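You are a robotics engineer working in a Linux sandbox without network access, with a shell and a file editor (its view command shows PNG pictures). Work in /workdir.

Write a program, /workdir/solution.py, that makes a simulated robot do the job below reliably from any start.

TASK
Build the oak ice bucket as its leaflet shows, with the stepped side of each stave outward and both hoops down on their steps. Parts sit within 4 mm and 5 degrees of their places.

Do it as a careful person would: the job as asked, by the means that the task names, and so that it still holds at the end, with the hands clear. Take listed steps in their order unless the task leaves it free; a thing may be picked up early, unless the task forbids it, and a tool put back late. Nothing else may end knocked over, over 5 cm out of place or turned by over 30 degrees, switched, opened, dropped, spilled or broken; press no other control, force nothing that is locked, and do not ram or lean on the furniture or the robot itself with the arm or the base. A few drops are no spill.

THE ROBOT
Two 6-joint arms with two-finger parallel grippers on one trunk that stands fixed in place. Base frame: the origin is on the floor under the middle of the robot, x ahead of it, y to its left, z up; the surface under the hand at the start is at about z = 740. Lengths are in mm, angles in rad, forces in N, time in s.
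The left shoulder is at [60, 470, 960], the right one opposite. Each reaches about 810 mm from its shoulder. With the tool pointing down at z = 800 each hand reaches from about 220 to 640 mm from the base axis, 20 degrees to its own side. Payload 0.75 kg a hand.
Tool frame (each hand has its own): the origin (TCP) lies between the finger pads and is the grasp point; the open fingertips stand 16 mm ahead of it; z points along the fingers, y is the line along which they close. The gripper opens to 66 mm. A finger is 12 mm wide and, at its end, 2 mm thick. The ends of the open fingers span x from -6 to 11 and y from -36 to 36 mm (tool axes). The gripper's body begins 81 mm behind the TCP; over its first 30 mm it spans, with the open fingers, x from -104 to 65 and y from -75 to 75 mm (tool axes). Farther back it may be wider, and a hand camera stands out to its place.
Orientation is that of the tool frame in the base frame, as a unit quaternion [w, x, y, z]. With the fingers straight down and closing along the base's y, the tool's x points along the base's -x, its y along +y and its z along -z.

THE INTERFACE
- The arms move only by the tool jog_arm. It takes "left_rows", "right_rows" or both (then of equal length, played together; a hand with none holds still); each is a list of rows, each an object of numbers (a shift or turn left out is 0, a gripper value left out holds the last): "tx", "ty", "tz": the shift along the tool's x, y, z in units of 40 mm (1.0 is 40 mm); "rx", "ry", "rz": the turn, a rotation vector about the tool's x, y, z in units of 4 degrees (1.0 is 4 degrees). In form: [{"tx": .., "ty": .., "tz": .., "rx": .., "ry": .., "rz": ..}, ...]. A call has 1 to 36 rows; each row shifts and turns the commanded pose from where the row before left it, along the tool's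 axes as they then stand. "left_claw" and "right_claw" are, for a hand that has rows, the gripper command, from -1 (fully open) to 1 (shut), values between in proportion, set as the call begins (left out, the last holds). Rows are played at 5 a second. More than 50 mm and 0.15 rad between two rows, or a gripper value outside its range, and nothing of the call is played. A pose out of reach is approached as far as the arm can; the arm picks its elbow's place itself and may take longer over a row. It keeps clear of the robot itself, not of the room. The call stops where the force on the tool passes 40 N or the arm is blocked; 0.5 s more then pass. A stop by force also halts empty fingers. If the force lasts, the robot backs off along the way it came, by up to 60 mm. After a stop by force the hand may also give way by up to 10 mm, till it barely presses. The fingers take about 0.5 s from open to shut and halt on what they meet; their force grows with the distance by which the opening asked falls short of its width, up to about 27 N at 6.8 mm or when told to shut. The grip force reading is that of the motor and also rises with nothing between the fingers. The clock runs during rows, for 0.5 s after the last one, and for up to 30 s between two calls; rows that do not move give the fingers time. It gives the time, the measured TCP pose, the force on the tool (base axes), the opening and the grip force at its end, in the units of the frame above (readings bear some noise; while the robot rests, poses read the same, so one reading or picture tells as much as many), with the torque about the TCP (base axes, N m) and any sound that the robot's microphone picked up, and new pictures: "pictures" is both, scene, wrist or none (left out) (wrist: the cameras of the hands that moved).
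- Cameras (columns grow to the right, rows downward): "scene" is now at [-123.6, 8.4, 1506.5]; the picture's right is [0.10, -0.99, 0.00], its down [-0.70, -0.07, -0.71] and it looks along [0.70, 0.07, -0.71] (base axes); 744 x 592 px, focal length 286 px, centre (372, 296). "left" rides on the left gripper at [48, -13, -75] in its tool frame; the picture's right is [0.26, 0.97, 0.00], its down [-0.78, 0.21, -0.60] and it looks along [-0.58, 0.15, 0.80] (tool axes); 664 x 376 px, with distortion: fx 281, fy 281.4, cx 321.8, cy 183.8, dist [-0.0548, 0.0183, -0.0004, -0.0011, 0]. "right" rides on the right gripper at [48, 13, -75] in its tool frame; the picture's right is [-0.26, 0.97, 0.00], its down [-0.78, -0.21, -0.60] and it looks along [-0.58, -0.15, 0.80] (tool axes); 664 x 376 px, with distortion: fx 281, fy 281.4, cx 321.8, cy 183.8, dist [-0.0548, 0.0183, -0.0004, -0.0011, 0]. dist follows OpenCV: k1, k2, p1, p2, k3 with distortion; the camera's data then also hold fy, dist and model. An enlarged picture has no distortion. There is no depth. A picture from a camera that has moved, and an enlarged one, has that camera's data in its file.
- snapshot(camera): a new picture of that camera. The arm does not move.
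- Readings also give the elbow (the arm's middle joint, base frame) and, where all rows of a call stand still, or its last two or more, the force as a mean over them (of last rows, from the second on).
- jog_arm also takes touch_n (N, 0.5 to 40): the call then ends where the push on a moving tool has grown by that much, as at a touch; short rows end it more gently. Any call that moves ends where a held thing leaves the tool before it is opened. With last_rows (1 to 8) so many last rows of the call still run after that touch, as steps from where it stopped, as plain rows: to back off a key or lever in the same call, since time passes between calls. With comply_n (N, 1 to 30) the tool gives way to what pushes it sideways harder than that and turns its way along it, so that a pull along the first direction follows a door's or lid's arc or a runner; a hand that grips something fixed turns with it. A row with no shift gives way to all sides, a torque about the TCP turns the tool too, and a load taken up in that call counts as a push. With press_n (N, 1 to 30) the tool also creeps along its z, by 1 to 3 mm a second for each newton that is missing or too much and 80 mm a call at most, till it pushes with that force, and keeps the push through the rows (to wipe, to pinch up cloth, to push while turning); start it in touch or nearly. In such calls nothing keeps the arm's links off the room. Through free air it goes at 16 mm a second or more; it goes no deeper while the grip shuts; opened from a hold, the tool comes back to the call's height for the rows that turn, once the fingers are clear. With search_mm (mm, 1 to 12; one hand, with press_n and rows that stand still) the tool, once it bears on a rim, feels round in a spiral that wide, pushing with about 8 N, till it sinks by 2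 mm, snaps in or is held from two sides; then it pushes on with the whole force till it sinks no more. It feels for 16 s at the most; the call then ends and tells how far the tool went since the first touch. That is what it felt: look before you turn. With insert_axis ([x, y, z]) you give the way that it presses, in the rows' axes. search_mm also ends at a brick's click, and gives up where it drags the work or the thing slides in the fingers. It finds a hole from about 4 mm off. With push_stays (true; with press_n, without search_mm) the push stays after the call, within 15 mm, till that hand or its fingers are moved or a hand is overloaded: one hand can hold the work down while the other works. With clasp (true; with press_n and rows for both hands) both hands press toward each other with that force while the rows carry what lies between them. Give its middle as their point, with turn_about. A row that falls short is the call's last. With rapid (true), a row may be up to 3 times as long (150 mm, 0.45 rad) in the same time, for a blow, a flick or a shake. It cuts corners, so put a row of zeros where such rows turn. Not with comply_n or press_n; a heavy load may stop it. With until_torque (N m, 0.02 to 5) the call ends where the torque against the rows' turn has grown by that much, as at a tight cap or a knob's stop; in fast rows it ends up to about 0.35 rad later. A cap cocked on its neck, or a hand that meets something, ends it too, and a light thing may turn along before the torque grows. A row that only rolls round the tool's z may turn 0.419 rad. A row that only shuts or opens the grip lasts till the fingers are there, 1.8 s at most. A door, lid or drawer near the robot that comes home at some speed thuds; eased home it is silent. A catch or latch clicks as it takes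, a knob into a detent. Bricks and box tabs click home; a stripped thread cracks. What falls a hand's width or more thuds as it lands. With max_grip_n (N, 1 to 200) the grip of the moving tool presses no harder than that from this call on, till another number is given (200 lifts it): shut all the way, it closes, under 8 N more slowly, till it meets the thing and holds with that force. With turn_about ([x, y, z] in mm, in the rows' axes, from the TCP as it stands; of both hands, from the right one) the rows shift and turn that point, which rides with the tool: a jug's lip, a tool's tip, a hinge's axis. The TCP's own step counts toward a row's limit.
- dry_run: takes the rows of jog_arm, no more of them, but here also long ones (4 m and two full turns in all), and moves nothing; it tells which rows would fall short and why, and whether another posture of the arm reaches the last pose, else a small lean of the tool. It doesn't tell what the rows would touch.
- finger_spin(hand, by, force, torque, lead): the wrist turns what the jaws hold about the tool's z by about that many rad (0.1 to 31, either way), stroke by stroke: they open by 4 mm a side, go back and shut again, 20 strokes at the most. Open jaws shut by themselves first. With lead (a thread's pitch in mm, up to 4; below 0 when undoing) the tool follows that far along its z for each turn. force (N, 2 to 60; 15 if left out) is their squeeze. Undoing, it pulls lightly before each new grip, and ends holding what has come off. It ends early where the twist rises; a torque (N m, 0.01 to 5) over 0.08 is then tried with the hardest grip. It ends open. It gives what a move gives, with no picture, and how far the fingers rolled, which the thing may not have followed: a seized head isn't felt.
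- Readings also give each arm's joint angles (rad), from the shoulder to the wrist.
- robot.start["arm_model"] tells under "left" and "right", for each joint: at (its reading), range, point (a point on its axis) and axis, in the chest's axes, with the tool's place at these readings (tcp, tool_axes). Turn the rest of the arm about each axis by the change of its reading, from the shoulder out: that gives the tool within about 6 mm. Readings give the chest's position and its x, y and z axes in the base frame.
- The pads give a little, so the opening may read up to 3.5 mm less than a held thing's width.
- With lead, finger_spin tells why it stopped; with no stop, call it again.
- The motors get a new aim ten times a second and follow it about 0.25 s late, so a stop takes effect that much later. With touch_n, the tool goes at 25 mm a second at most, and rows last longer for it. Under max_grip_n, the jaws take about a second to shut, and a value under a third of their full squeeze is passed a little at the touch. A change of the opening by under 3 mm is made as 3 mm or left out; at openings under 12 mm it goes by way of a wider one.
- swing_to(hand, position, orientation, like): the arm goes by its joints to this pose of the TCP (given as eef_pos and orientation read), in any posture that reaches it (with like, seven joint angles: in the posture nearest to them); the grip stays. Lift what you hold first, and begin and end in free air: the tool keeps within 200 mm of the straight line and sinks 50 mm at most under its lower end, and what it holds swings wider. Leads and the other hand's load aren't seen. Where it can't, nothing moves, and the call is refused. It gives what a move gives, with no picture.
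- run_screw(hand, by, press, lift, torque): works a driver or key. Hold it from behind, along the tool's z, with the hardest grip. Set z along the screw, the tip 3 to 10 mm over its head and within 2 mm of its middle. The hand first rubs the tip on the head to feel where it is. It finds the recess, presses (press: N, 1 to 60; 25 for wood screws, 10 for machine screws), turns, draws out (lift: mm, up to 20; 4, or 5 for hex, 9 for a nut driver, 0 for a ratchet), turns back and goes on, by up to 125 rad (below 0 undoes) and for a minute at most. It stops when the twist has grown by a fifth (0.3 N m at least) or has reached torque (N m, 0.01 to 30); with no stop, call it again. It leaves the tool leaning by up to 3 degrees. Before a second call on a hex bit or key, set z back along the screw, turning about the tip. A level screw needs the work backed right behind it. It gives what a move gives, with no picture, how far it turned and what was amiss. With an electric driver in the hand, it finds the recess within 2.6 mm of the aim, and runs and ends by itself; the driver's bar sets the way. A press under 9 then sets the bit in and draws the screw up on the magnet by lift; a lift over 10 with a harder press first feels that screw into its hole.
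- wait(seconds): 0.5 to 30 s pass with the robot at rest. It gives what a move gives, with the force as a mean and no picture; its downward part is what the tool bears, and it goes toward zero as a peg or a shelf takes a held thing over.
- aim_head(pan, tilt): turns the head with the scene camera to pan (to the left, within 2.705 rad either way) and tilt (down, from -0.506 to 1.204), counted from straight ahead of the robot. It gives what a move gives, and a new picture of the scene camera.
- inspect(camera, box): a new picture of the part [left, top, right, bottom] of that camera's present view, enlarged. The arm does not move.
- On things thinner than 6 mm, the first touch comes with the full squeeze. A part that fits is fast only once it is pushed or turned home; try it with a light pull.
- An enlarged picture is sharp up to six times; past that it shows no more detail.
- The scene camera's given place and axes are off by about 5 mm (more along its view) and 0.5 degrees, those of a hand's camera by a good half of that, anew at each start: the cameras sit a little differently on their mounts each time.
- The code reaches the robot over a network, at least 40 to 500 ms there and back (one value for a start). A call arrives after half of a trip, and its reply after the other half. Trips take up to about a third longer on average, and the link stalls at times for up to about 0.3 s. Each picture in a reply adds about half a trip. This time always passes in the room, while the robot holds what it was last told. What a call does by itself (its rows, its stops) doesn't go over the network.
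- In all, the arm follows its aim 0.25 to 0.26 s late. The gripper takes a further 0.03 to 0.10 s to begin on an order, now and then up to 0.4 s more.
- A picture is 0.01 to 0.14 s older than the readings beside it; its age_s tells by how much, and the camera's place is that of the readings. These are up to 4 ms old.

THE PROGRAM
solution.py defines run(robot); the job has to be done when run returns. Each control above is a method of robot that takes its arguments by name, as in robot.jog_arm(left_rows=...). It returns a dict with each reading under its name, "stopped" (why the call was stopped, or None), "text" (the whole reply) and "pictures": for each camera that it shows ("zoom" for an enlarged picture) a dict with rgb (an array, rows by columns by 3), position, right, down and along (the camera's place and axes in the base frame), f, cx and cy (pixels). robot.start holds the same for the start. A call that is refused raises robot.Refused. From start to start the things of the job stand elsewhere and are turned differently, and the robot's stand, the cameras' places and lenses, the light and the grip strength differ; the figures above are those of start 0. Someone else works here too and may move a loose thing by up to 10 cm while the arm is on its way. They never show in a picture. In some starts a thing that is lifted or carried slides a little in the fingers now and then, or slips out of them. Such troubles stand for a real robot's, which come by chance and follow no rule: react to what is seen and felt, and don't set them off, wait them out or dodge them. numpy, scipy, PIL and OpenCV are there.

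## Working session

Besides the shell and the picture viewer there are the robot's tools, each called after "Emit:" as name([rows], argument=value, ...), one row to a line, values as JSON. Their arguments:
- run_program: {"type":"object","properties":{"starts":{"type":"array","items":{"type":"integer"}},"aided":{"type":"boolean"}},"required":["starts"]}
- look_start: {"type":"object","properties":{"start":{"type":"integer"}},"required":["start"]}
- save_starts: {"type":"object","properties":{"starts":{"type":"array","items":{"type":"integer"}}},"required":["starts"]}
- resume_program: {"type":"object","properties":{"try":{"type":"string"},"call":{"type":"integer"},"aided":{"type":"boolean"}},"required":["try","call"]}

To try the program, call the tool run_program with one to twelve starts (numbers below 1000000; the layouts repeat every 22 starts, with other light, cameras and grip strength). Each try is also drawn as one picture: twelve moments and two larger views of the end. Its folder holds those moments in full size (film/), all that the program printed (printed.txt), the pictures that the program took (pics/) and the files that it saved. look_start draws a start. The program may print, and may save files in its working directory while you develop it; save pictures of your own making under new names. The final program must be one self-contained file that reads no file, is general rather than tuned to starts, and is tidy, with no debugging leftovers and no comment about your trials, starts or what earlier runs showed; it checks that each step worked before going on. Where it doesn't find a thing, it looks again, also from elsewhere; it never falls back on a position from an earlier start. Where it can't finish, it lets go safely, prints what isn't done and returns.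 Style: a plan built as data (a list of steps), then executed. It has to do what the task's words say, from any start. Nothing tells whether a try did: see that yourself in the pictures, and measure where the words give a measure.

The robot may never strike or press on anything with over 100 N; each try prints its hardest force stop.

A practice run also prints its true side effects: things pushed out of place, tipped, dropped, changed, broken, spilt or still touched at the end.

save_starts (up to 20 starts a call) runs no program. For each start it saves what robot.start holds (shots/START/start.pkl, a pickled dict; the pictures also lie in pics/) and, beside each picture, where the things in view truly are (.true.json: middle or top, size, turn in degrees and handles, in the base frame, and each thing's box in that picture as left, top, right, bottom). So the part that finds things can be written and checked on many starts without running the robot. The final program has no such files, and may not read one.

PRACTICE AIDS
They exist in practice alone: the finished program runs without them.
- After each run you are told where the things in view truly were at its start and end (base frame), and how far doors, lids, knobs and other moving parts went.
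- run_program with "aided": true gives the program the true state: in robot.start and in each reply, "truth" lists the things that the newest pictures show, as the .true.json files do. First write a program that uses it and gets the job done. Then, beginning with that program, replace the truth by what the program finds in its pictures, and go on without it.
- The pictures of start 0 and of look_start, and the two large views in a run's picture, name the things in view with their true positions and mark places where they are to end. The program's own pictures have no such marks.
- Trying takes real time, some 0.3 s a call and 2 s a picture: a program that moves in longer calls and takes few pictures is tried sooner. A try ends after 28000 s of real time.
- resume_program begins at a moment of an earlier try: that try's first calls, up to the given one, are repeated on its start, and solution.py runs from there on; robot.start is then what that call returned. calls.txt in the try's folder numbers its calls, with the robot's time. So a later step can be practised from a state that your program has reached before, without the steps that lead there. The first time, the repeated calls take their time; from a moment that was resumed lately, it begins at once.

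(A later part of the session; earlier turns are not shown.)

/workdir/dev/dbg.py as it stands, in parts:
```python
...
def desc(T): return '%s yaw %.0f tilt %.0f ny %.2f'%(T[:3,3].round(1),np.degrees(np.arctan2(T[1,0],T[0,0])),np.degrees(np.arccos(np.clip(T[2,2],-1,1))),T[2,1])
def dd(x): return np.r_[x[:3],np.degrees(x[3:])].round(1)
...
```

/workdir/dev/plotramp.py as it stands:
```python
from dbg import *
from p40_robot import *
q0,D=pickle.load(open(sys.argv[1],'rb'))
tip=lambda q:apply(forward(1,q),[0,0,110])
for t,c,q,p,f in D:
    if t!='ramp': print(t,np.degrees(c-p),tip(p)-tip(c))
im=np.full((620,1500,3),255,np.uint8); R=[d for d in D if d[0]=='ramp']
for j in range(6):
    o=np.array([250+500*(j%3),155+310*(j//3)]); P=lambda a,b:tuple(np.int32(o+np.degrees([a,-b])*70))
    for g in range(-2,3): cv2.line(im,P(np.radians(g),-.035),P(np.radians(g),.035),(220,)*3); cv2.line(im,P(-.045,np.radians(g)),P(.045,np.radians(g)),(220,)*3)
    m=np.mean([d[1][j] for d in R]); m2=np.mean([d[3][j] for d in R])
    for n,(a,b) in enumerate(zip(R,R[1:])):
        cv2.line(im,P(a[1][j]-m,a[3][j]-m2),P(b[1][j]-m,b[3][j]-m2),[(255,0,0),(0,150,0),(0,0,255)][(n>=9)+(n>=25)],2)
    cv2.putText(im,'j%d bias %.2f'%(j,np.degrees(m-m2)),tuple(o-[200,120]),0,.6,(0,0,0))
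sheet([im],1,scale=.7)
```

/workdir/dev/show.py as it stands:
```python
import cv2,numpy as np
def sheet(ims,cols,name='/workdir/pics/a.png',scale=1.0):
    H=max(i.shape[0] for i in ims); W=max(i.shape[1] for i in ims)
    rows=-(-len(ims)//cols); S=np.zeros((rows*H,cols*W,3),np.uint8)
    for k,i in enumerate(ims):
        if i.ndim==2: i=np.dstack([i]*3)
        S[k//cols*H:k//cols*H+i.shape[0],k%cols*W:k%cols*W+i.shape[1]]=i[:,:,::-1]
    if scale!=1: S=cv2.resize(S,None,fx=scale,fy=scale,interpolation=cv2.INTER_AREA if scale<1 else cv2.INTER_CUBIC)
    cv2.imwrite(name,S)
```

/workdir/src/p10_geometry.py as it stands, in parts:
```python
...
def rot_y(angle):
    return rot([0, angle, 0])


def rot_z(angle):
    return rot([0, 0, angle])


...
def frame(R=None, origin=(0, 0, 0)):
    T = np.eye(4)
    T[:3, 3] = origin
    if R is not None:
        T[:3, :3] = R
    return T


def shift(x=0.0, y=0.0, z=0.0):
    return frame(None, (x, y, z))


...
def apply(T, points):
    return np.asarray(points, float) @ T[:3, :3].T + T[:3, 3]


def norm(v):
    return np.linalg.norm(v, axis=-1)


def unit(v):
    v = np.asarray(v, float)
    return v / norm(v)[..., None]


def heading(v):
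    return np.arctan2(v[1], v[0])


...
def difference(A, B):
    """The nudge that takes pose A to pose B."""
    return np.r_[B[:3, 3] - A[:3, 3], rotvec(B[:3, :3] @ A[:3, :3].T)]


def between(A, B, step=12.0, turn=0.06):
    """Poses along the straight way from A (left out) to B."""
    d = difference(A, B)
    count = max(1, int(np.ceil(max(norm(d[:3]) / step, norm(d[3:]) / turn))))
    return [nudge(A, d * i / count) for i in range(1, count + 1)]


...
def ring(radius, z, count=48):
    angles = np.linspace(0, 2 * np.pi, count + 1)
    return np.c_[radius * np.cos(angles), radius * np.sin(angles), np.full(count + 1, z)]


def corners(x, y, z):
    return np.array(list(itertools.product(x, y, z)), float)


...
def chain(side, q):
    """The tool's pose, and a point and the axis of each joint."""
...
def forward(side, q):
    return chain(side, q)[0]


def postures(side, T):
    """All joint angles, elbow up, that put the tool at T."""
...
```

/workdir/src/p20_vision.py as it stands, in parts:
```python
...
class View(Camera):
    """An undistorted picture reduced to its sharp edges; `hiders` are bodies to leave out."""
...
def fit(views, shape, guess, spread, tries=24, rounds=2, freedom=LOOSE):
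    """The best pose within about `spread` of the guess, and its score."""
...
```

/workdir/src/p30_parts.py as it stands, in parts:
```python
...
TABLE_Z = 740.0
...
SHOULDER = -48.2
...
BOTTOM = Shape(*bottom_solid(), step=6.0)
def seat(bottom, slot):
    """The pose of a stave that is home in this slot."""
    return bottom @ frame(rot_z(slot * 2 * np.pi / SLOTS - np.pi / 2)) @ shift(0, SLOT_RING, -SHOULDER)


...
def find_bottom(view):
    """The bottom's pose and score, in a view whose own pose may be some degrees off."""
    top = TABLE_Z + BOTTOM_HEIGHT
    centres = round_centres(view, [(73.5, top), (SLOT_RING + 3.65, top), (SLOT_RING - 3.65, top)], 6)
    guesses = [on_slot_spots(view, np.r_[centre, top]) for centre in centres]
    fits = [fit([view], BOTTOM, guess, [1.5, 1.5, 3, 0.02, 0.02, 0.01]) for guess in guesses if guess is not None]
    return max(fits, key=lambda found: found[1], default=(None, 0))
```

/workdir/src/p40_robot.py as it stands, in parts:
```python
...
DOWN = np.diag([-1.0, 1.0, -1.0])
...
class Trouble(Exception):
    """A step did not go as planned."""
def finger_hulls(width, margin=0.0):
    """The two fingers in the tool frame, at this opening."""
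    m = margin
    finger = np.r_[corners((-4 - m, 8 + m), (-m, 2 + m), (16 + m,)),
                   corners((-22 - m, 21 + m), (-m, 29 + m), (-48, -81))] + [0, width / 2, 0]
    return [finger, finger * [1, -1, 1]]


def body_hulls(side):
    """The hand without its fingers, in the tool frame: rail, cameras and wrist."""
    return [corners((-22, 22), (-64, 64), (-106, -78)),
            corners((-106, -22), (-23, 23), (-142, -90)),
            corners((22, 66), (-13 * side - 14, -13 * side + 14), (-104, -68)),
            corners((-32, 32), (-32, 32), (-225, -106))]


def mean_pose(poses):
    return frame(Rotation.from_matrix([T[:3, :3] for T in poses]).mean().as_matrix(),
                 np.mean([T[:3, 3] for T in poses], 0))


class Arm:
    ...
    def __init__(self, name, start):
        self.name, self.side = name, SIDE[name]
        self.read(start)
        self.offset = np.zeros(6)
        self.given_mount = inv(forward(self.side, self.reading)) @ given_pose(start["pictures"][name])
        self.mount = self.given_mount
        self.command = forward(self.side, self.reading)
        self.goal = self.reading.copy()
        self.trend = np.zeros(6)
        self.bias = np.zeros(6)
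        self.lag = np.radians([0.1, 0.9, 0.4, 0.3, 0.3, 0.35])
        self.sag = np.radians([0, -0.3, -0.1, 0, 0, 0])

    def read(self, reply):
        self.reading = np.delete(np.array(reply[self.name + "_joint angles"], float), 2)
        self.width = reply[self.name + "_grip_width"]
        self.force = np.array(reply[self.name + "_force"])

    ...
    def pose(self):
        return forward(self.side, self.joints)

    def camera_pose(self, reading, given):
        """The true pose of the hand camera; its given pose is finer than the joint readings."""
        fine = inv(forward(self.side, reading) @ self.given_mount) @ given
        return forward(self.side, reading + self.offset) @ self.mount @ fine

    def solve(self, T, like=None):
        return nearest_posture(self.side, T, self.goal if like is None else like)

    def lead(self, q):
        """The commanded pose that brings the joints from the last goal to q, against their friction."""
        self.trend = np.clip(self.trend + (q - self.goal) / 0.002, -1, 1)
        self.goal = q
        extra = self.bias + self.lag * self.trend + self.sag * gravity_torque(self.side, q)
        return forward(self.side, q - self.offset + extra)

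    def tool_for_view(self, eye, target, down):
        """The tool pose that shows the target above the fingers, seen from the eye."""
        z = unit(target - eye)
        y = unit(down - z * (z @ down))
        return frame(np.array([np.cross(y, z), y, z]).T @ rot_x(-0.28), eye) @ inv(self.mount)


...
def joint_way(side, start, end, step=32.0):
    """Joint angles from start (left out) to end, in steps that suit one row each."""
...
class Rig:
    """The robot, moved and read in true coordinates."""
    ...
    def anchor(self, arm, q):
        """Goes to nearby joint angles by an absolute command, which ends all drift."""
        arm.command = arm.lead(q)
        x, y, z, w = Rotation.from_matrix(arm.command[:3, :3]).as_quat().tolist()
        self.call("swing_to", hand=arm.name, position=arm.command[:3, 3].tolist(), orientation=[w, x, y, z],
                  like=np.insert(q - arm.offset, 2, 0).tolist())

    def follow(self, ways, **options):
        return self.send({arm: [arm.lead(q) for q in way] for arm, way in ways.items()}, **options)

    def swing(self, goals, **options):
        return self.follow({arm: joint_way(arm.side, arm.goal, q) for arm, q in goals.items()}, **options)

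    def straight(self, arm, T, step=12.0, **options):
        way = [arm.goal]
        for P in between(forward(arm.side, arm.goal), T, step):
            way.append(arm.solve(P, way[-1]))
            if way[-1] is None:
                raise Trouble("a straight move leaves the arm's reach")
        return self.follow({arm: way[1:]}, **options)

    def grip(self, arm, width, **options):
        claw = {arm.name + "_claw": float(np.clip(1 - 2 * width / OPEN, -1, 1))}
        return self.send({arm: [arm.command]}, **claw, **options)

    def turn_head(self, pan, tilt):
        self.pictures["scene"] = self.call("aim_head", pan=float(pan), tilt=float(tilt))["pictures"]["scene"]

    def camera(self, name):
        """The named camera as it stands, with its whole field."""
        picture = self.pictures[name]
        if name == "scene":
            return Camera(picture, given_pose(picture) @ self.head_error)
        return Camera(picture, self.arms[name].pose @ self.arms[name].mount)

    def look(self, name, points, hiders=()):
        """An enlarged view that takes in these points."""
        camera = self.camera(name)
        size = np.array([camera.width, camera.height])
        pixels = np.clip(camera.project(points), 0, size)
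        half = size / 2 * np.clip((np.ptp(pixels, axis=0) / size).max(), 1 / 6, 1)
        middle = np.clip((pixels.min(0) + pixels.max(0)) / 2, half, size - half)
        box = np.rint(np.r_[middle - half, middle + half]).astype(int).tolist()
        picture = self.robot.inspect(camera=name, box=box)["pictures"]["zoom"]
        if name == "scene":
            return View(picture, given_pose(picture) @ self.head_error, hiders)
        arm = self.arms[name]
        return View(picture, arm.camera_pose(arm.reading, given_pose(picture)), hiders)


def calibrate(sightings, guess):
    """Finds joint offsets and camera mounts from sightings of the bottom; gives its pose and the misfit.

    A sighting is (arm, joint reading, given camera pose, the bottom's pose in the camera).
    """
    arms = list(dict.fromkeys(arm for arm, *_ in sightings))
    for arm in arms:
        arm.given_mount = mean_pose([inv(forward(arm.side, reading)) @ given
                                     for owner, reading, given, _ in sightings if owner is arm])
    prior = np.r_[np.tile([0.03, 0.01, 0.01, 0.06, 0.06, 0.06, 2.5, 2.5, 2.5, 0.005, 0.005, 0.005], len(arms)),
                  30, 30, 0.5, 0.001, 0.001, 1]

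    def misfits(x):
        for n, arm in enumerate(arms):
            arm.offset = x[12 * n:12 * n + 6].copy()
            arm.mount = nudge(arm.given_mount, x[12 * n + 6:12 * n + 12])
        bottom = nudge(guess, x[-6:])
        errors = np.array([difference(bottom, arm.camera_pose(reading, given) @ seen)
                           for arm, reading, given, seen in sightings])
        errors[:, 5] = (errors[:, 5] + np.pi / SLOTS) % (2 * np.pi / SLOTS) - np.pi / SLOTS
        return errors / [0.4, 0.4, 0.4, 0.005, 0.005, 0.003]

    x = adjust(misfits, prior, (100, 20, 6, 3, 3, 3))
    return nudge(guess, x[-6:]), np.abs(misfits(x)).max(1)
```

View /workdir/pics/a.png

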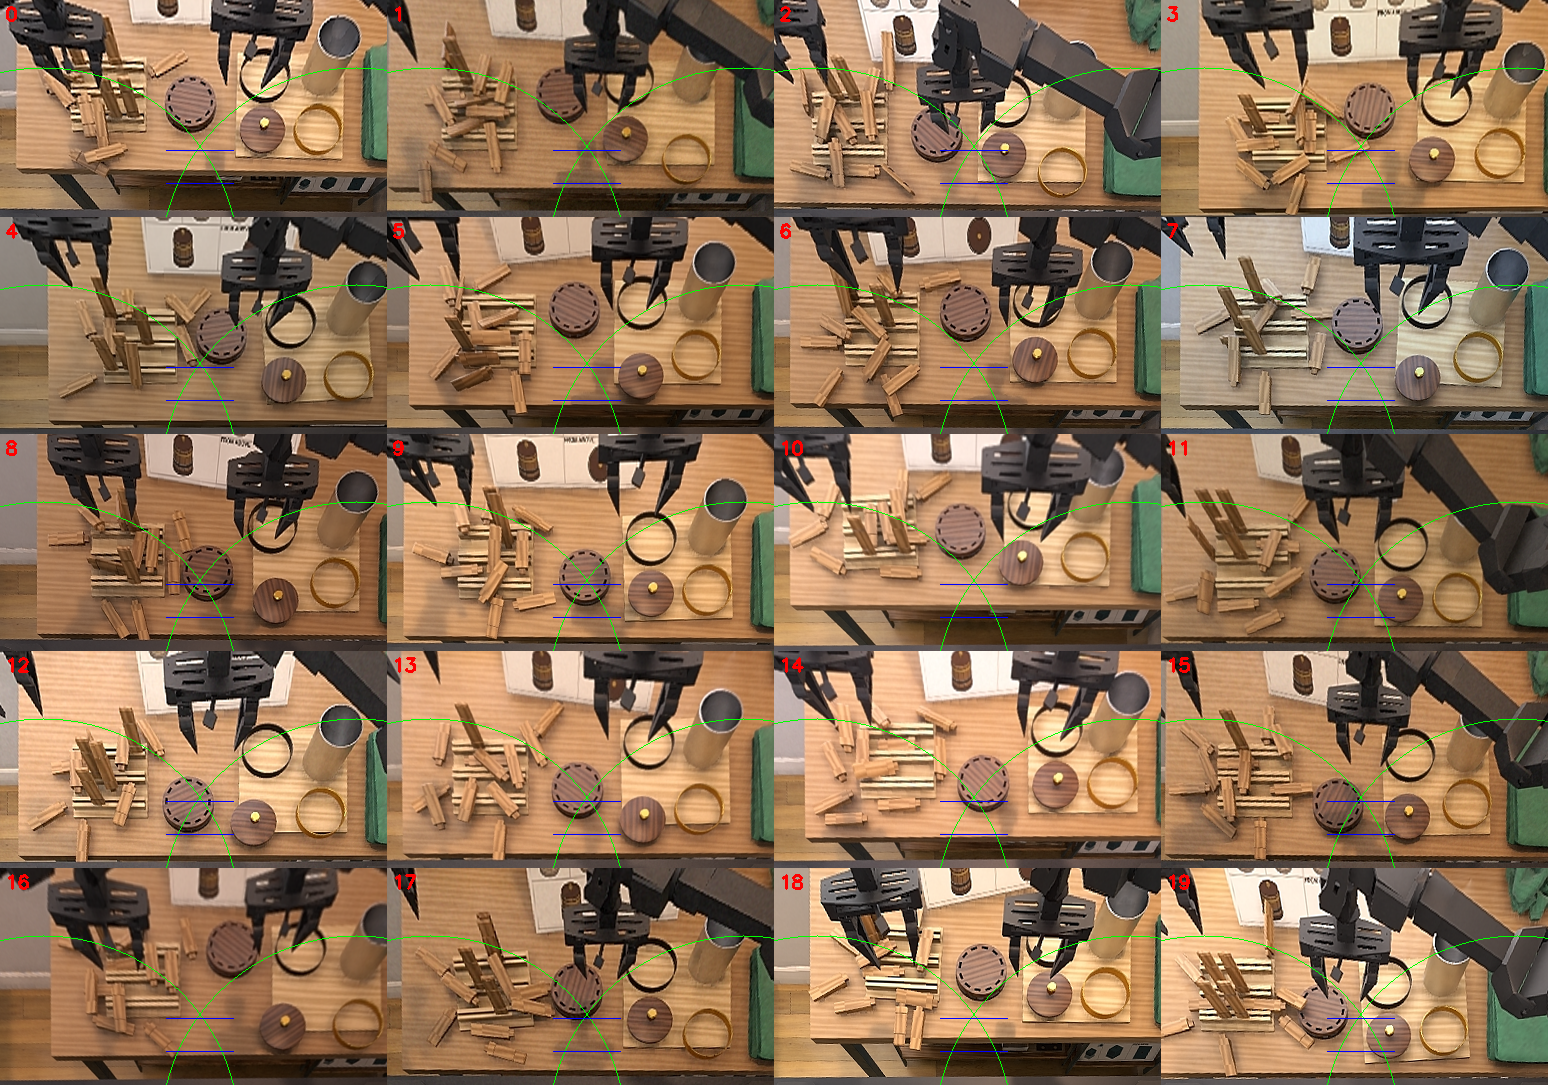

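```bash
cd /workdir
python - <<'E'
import re
p='/workdir/src/p40_robot.py'; s=open(p).read()
i=s.index('def calibrate(sightings')
cal=s[i:]
s=s[:i].rstrip()+'\n'
s=s.replace('''def mean_pose(poses):''','''def surface(hulls, step=4.0):
    """Points spread over the faces of convex bodies."""
    points = []
    for hull in hulls:
        for a, b, c in hull[ConvexHull(hull).simplices]:
            count = int(max(norm(a - b), norm(b - c), norm(c - a)) / step) + 1
            i, j = np.triu_indices(count + 1)
            points.append(a + np.outer(j / count, b - a) + np.outer(i / count, c - b))
    points = np.concatenate(points)
    return np.float32(points[np.unique(np.rint(points / step), axis=0, return_index=True)[1]])


class Body:
    """Convex pieces that move together."""

    def __init__(self, hulls):
        self.vertices = np.concatenate(hulls)
        sides = [np.unique(ConvexHull(hull).equations.round(3), axis=0) for hull in hulls]
        self.sides = np.float32([np.resize(s, (max(map(len, sides)), 4)) for s in sides])

    def gap(self, T, cloud, limit=50.0):
        """How far the body at pose T stays from the points, up to a limit; below 0 if it takes some in."""
        M = np.float32(inv(T))
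        local = M[:3, :3] @ cloud.T + M[:3, 3:]
        low, high = self.vertices.min(0)[:, None] - limit, self.vertices.max(0)[:, None] + limit
        local = local[:, ((local > low) & (local < high)).all(0)]
        return (self.sides[..., :3] @ local + self.sides[..., 3:]).max(1).min(initial=limit)

    def height(self, T):
        return (self.vertices @ T[2, :3]).min() + T[2, 3]


def strain(q):
    """How near a posture is to the arm's limits and to where it loses precision; 0 is easy."""
    margin = np.minimum(q - JOINT_LOW, JOINT_HIGH - q).min()
    terms = [(q[2] - 2.3) / 0.45, (0.5 - q[2]) / 0.3, (0.35 - abs(q[4])) / 0.25, (0.35 - margin) / 0.25,
             (abs(q[3]) - 1.6) / 0.8]
    return sum(max(0, term) ** 2 for term in terms)


def mean_pose(poses):''')
s=s.replace('''        self.bias = np.zeros(6)
        self.lag''','''        self.bias = np.zeros(6)
        self.load = []
        self.lag''')
s=s.replace('''    def camera_pose(self, reading, given):''','''    def hulls(self, margin=0.0):
        """The hand and its load, in the tool frame."""
        return finger_hulls(self.width, margin) + body_hulls(self.side) + self.load

    def placed(self):
        """The hand, the forearm and the upper arm as they stand."""
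        points = chain(self.side, self.joints)[1]
        knuckle = corners(*[(-32, 32)] * 3)
        return ([apply(self.pose, hull) for hull in self.hulls(1.5)]
                + [np.r_[knuckle + points[n], knuckle + points[n + 1]] for n in (1, 2)])

    def camera_pose(self, reading, given):''')
s=s.replace('''    def lead(self, q):''','''    def easiest(self, T):
        return min(postures(self.side, T), key=strain, default=None)

    def line(self, q, T, step=12.0):
        """Joint angles along the straight way from q (left out) to the tool pose T, or None."""
        way = [q]
        for P in between(forward(self.side, q), T, step):
            way.append(self.solve(P, way[-1]))
            if way[-1] is None or np.abs(way[-1] - way[-2]).max() > 0.5:
                return None
        return way[1:]

    def lead(self, q):''')
a=s.index('    def swing(self, goals'); b=s.index('    def grip(self')
s=s[:a]+'''    def straight(self, arm, T, step=12.0, **options):
        way = arm.line(arm.goal, T, step)
        if way is None:
            raise Trouble("a straight move leaves the arm's reach")
        return self.follow({arm: way}, **options)

    def approach(self, arm, T, back, stages=(24, 8, 0), **options):
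        """Goes to T against the direction `back`; each stage makes up for what the last fell short."""
        for distance in stages:
            arm.bias += np.clip(0.8 * (arm.goal - arm.joints), -0.02, 0.02)
            stopped = self.straight(arm, shift(*back * distance) @ T, 4 + distance / 2, **options)
            if stopped:
                return stopped
        return None

    def other(self, arm):
        return self.right if arm is self.left else self.left

    def route(self, arm, goal, cloud, floor):
        """The joint angles along a way to the goal that keeps clear of the points and over the floor."""
        body = Body(arm.hulls())
        cloud = np.concatenate([cloud, surface(self.other(arm).placed(), 25)])

        def room(q):
            T = forward(arm.side, q)
            return min(body.gap(T, cloud), body.height(T) - floor)

        def raised(q, angle):
            return np.clip(q + np.array([0, -1, 0.3, 0, 0.5, 0]) * angle, JOINT_LOW, JOINT_HIGH)

        def lifted(q, height):
            T = shift(z=height) @ forward(arm.side, q)
            return (arm.line(q, T, 25) or [raised(q, height / 450)])[-1]

        home = arm.solve(frame(DOWN, (350, 330 * arm.side, 1100)))
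        vias = [[]] + [[lifted(arm.goal, a), lifted(goal, b)]
                       for a, b in itertools.product((0, 70, 160), repeat=2)][1:]
        vias += [[lifted(arm.goal, a), home, lifted(goal, a)] for a in (0, 70, 160)]
        needed = min(20, room(arm.goal) - 2, room(goal) - 2)
        best, least = None, np.inf
        for via in vias:
            way = [q for a, b in itertools.pairwise([arm.goal] + via + [goal]) for q in joint_way(arm.side, a, b)]
            if len(way) < least:
                rooms = np.array([room(q) for q in way + [(a + b) / 2 for a, b in itertools.pairwise(way)]])
                cost = len(way) + 0.5 * np.square(1 - rooms / 50).sum() + 10 * max(0, needed - rooms.min())
                if rooms.min() > min(needed, 4) and cost < least:
                    best, least = way, cost
        if best is None:
            raise Trouble(f"the {arm.name} arm finds no free way")
        return best

    def travel(self, arm, goal, cloud, floor=TABLE_Z, **options):
        way = self.route(arm, goal, cloud, floor)
        arm.bias = np.zeros(6)
        if self.follow({arm: way}, settle=1, **options):
            raise Trouble(f"the {arm.name} arm was stopped on its way: {self.reply['stopped']}")
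        self.anchor(arm, goal)

'''+s[b:]
s=s.replace('''    def look(self, name, points, hiders=()):
        """An enlarged view that takes in these points."""
        camera = self.camera(name)
''','''    def look(self, name, points, hiders=()):
        """An enlarged view that takes in these points, with the robot and the hiders left out."""
        camera = self.camera(name)
        hiders = list(hiders)
        for arm in self.arms.values():
            hulls = arm.placed()
            hiders += hulls[:2] if arm.name == name else hulls[:6] + hulls[-2:]
''')
open(p,'w').write(s)
open('/workdir/src/p45_calibration.py','w').write('''from p40_robot import *
# -------------------------------------------------------------- calibration

CLEAR_Z = 885.0
CLEAR_X = 660.0


def drum(centre, radius, low, high, count=12):
    return np.r_[ring(radius, low, count), ring(radius, high, count)] + [centre[0], centre[1], 0]


def wall(x):
    """Keeps the hands from the leaflet, which leans back behind the work."""
    y, z = np.mgrid[-400:400:20, 0:400:20].reshape(2, -1)
    return np.float32(np.c_[x + 0.2 * z, y, TABLE_Z + z])


def viewpoints(arm, target, eyes, cloud, floor):
    """Easy postures in free air from which the hand's camera sees the target."""
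    body, found = Body(arm.hulls()), []
    for eye, roll in itertools.product(eyes, np.arange(8) * np.pi / 4):
        T = arm.tool_for_view(eye, target, rot_z(roll)[0])
        q = arm.easiest(T)
        if q is not None and strain(q) < 0.7 and T[0, 3] > 230:
            if min(body.height(T) - floor, body.gap(T, cloud)) > 30:
                found.append(q)
    return found


def telling_postures(arm, target, count):
    """Postures that between them show every error of the arm, in an order that keeps ways short."""
    rng = np.random.default_rng(1)
    eyes = target + unit(rng.normal(size=(90, 3)) * [0.7, 0.7, 0] + UP) * rng.uniform(230, 380, (90, 1))
    options, chosen, known = [], [], np.eye(15)
    for q in viewpoints(arm, target, eyes, wall(CLEAR_X - 30), CLEAR_Z):
        T, points, axes = chain(arm.side, q)
        R, lever = T[:3, :3], target - (T @ arm.mount)[:3, 3]
        J = np.c_[0.125 * np.r_[np.cross(axes, target - points).T, 100 * axes.T], 6 * np.r_[R, 0 * R],
                  0.0125 * np.r_[np.cross(R.T, lever).T, 100 * R], 50 * np.eye(6)[:, [0, 1, 5]]]
        options.append((q, J.T @ J))
    while options and len(chosen) < count:
        q, news = options.pop(np.argmax([np.linalg.slogdet(known + news)[1] for _, news in options]))
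        known = known + news
        chosen.append(q)
    tour = [arm.goal]
    while chosen:
        tour.append(chosen.pop(np.argmin([np.abs(q - tour[-1]).max() for q in chosen])))
    return tour[1:]


'''+cal)
E
cat > /workdir/dev/exp.py <<'E'
from dbg import *
from p45_calibration import *
def parkq(arm): return arm.easiest(frame(DOWN,[300,540*arm.side,1100]))
class Rec(Rig):
    def __init__(s,robot): super().__init__(robot); s.log=[]; s.moves=[]; s.truth=robot.start.get('truth')
    def call(s,c,**a):
        r=super().call(c,**a)
        s.moves.append(dict(c=c,t=r['t'],stop=r['stopped'],**{n:(x.command.copy(),x.reading.copy(),x.goal.copy(),x.trend.copy(),np.r_[x.force,r[n+'_torque']],x.bias.copy(),x.offset.copy()) for n,x in s.arms.items()})); return r
    def keep(s,v,tag,**k):
        s.log.append(dict(tag=tag,pic=dict(jpg=cv2.imencode('.png',v.rgb)[1],f=v.f,cx=v.centre[0]+.5,cy=v.centre[1]+.5),hidden=np.packbits(v.hidden),pose=v.pose,given=v.given,tools={n:a.pose for n,a in s.arms.items()},widths={n:a.width for n,a in s.arms.items()},**k)); return v
    def save(s,**k): pickle.dump((s.log,s.moves,dict(k,truth=s.truth,arms={n:(a.offset,a.mount) for n,a in s.arms.items()})),open('log.pkl','wb'))
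def setup(robot,n=8):
    g=Rec(robot); W=wall(CLEAR_X-30)
    for a in g.arms.values(): g.anchor(a,a.goal)
    g.follow({a:joint_way(a.side,a.goal,parkq(a)) for a in g.arms.values()}); g.turn_head(.1,.8); g.truth=g.reply.get('truth')
    v=g.look('scene',drum([490,10],260,740,770)); B,s=find_bottom(v)
    sv=g.look('scene',drum(B[:3,3],100,740,770)); Bs,s=find_bottom(sv); B=frame(rot_z(heading(Bs[:,0])),[*Bs[:2,3],766])
    S=[]
    for a in g.arms.values():
        for q in telling_postures(a,B[:3,3],n):
            g.travel(a,q,W,CLEAR_Z); v=g.look(a.name,drum(B[:3,3],105,740,790)); T,s=find_bottom(v)
            if s>600: S.append((a,a.reading,v.given,inv(v.pose)@T))
        g.travel(a,parkq(a),W,CLEAR_Z)
    B,mis=calibrate(S,B); print('cal',len(S),mis.max().round(1),desc(B),'t=%.0f cpu %.0f'%(g.reply['t'],time.process_time()))
    for a in g.arms.values(): a.goal=a.goal+a.offset
    k=np.round((heading(B[:,0])-heading(Bs[:,0]))/(np.pi/6)); g.head_error=inv(sv.given)@B@inv(Bs@frame(rot_z(k*np.pi/6)))@sv.pose
    return g,B
E
cat > /workdir/solution.py <<'E'
import os; os.environ['OPENBLAS_NUM_THREADS']='1'
import sys; sys.path.insert(0,'/workdir/dev')
from exp import *
cv2.setNumThreads(1)
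def drag(g,B,goal):
    d=np.r_[goal-B[:2,3],0]; opts=[]
    for a in g.arms.values():
        for k in range(12):
            out=seat(B,k)[:3,1]
            for tilt in np.radians([0,8,-8,16,-16,24,-24]):
                for r in (0,np.pi):
                    T=seat(B,k)@shift(0,9,SHOULDER-9)@frame(rot_y(tilt)@DOWN@rot_z(r))@shift(-2,0,-16)
                    qs=[a.easiest(P) for P in (T,shift(z=60)@T,shift(*d)@T)]
                    if all(q is not None for q in qs): opts.append((max(map(strain,qs))+6*(1-out@unit(d))+8*tilt**2,a,T,k,tilt,qs[1]))
    c,a,T,k,tilt,q=min(opts,key=lambda o:o[0]); print('drag',a.name,round(c,2),np.degrees(tilt),d)
    g.travel(a,q,surface(BOTTOM.placed(B),10),claw='x') if 0 else g.travel(a,q,surface(BOTTOM.placed(B),10),**{a.name+'_claw':1-2*16/66})
    g.approach(a,T,UP,(30,14)); print('err',dd(difference(shift(z=14)@T,a.pose)),a.width)
    v=g.keep(g.look(a.name,drum(B[:3,3],80,760,770)),'drag'); Bv,s=fit([v],BOTTOM,B,[2,2,2,.01,.01,.01]); print('seen',dd(difference(B,Bv)),int(s))
    T=shift(*(Bv@inv(B)@T)[:3,3]-T[:3,3])@T
    print(g.approach(a,T,UP,(10,0)),'err',dd(difference(T,a.pose)),a.force)
    g.grip(a,0,settle=4); print('grip',a.width,a.force)
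    for f in (.3,.6,1):
        print(g.straight(a,shift(*d*f)@T,step=6),dd(difference(shift(*d*f)@T,a.pose)),a.force,round(a.width,1))
    g.keep(g.look(a.name,drum(B[:3,3]+d,80,760,770)),'drag')
    g.straight(a,a.pose); g.grip(a,14); g.straight(a,shift(z=20)@a.pose,step=4); g.straight(a,shift(z=50)@a.pose); g.travel(a,parkq(a),wall(660))
    v=g.look('scene',drum(B[:3,3]+d,120,740,770)); B2,s=find_bottom(v); print('after',desc(B2),int(s))
def run(robot):
    g,B=setup(robot); W=wall(CLEAR_X-30); L,R=g.left,g.right
    try:
        st=np.array([t['centre'] for t in g.truth if t['name']=='oak stave']); c=np.r_[(st.min(0)+st.max(0))[:2]/2,760]
        g.keep(g.look('scene',drum(c,270,740,800)),'scene')
        for dx,dy in ((-1,-1),(-1,1),(1,-1),(1,1)): g.keep(g.look('scene',drum(c+[100*dx,100*dy,0],160,740,800)),'tile')
        g.keep(g.look('scene',drum([480,-270],300,740,800)),'tray')
        for t in g.truth:
            if t['name'] not in('oak stave','bucket bottom'): g.keep(g.look('scene',drum(t['centre'],95,*t['foot_top_z'])),'item',name=t['name'])
        rng=np.random.default_rng(0)
        for way in ([0,.8,1],[-.2,0,1],[-.3,-.7,1]):
            for sp in (.1,.2,.35):
                qs=viewpoints(L,c,c+unit(unit(way)+rng.normal(size=(12,3))*sp)*rng.uniform(380,440,(12,1)),W,CLEAR_Z)
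                if qs: break
            g.travel(L,min(qs,key=lambda q:np.abs(q-L.goal).max()),W,CLEAR_Z)
            cam=g.camera('left'); X=cam.pose[:3,0]; g.keep(g.look('left',[c-X*270,c+X*270]),'wrist')
        g.travel(L,parkq(L),W,CLEAR_Z)
        hoop=next(t for t in g.truth if t['name']=='brass hoop')['centre']; c=np.array([hoop[0]+80,hoop[1]+80,760])
        qs=viewpoints(R,c,c+unit([-.3,-.3,1]+rng.normal(size=(20,3))*.2)*380,W,CLEAR_Z); g.travel(R,min(qs,key=lambda q:np.abs(q-R.goal).max()),W,CLEAR_Z)
        X=g.camera('right').pose[:3,0]; g.keep(g.look('right',[c-X*270,c+X*270]),'rtray'); g.travel(R,parkq(R),W,CLEAR_Z)
        if B[0,3]>hoop[0]+60: drag(g,B,np.array([hoop[0],B[1,3]+15]))
    finally: g.save(B=B)
E
cd /workdir/dev; cat >> dbg.py <<'E'
def logview(l,hiders=()):
    G=l['given']; p=dict(l['pic'],right=G[:3,0],down=G[:3,1],along=G[:3,2],position=G[:3,3])
    if 'jpg' in p: p['rgb']=cv2.imdecode(p['jpg'],1)
    class V(View):
        def outline(s,h):
            m=View.outline(s,h)
            if 'hidden' in l and not hasattr(s,'hidden'): m|=np.unpackbits(l['hidden'])[:m.size].reshape(m.shape)>0
            return m
    return V(p,l['pose'],hiders)
E
cat > /tmp/t.py <<'E'
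import sys; sys.path.insert(0,'/workdir/dev')
from exp import *
class Rb: start=pickle.load(open('/workdir/shots/16/start.pkl','rb'))
g=Rig(Rb); W=wall(630)
for a in g.arms.values():
    a.goal=parkq(a); a.reading=a.goal
for a in g.arms.values():
    t=time.time(); qs=telling_postures(a,np.array([590,-92,766.]),8); print(time.time()-t,len(qs))
    for q in qs+[parkq(a)]:
        t=time.time(); w=g.route(a,q,W,CLEAR_Z); a.goal=a.reading=q; print(q,len(w),round(time.time()-t,2))
E
OPENBLAS_NUM_THREADS=1 python /tmp/t.py
```

```text
0.04999518394470215 8
[0.65 0.94 0.47 0.46 1.31 1.05] 24 0.08
[0.41 0.63 1.2  1.05 0.99 1.16] 9 0.06
[0.77 0.33 1.71 0.74 0.36 0.59] 10 0.06
[0.55 0.43 1.51 0.97 0.52 2.12] 17 0.08
[ 1.17  0.51  1.48 -1.07  0.89 -0.62] 52 0.15
[ 0.97  0.97  0.4  -0.44  1.35 -1.55] 7 0.06
[ 0.65  0.97  0.4   0.18  1.4  -1.21] 9 0.06
[ 0.64  0.63  0.97  0.21  0.9  -2.72] 14 0.08
[-0.28 -0.35  1.8  -0.    1.7  -0.28] 32 0.1
0.06706500053405762 8
[ 0.12  0.53  1.28  0.65  1.36 -0.97] 13 0.07
[ 0.87  0.94  0.41 -0.48  1.74 -1.  ] 15 0.08
[ 0.93  0.09  2.05 -1.14  0.67 -0.67] 11 0.07
[ 0.97  0.69  0.99 -0.43  1.25  1.64] 29 0.1
[ 1.15  0.72  0.98 -0.74  1.27  2.66] 8 0.06
[0.14 0.42 1.55 0.91 0.86 2.65] 25 0.1
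[0.29 0.16 1.96 1.26 0.53 1.5 ] 9 0.08
[0.39 0.02 2.2  1.48 0.47 0.18] 11 0.07
[-0.28 -0.35  1.8   0.    1.7  -0.28] 18 0.07
```

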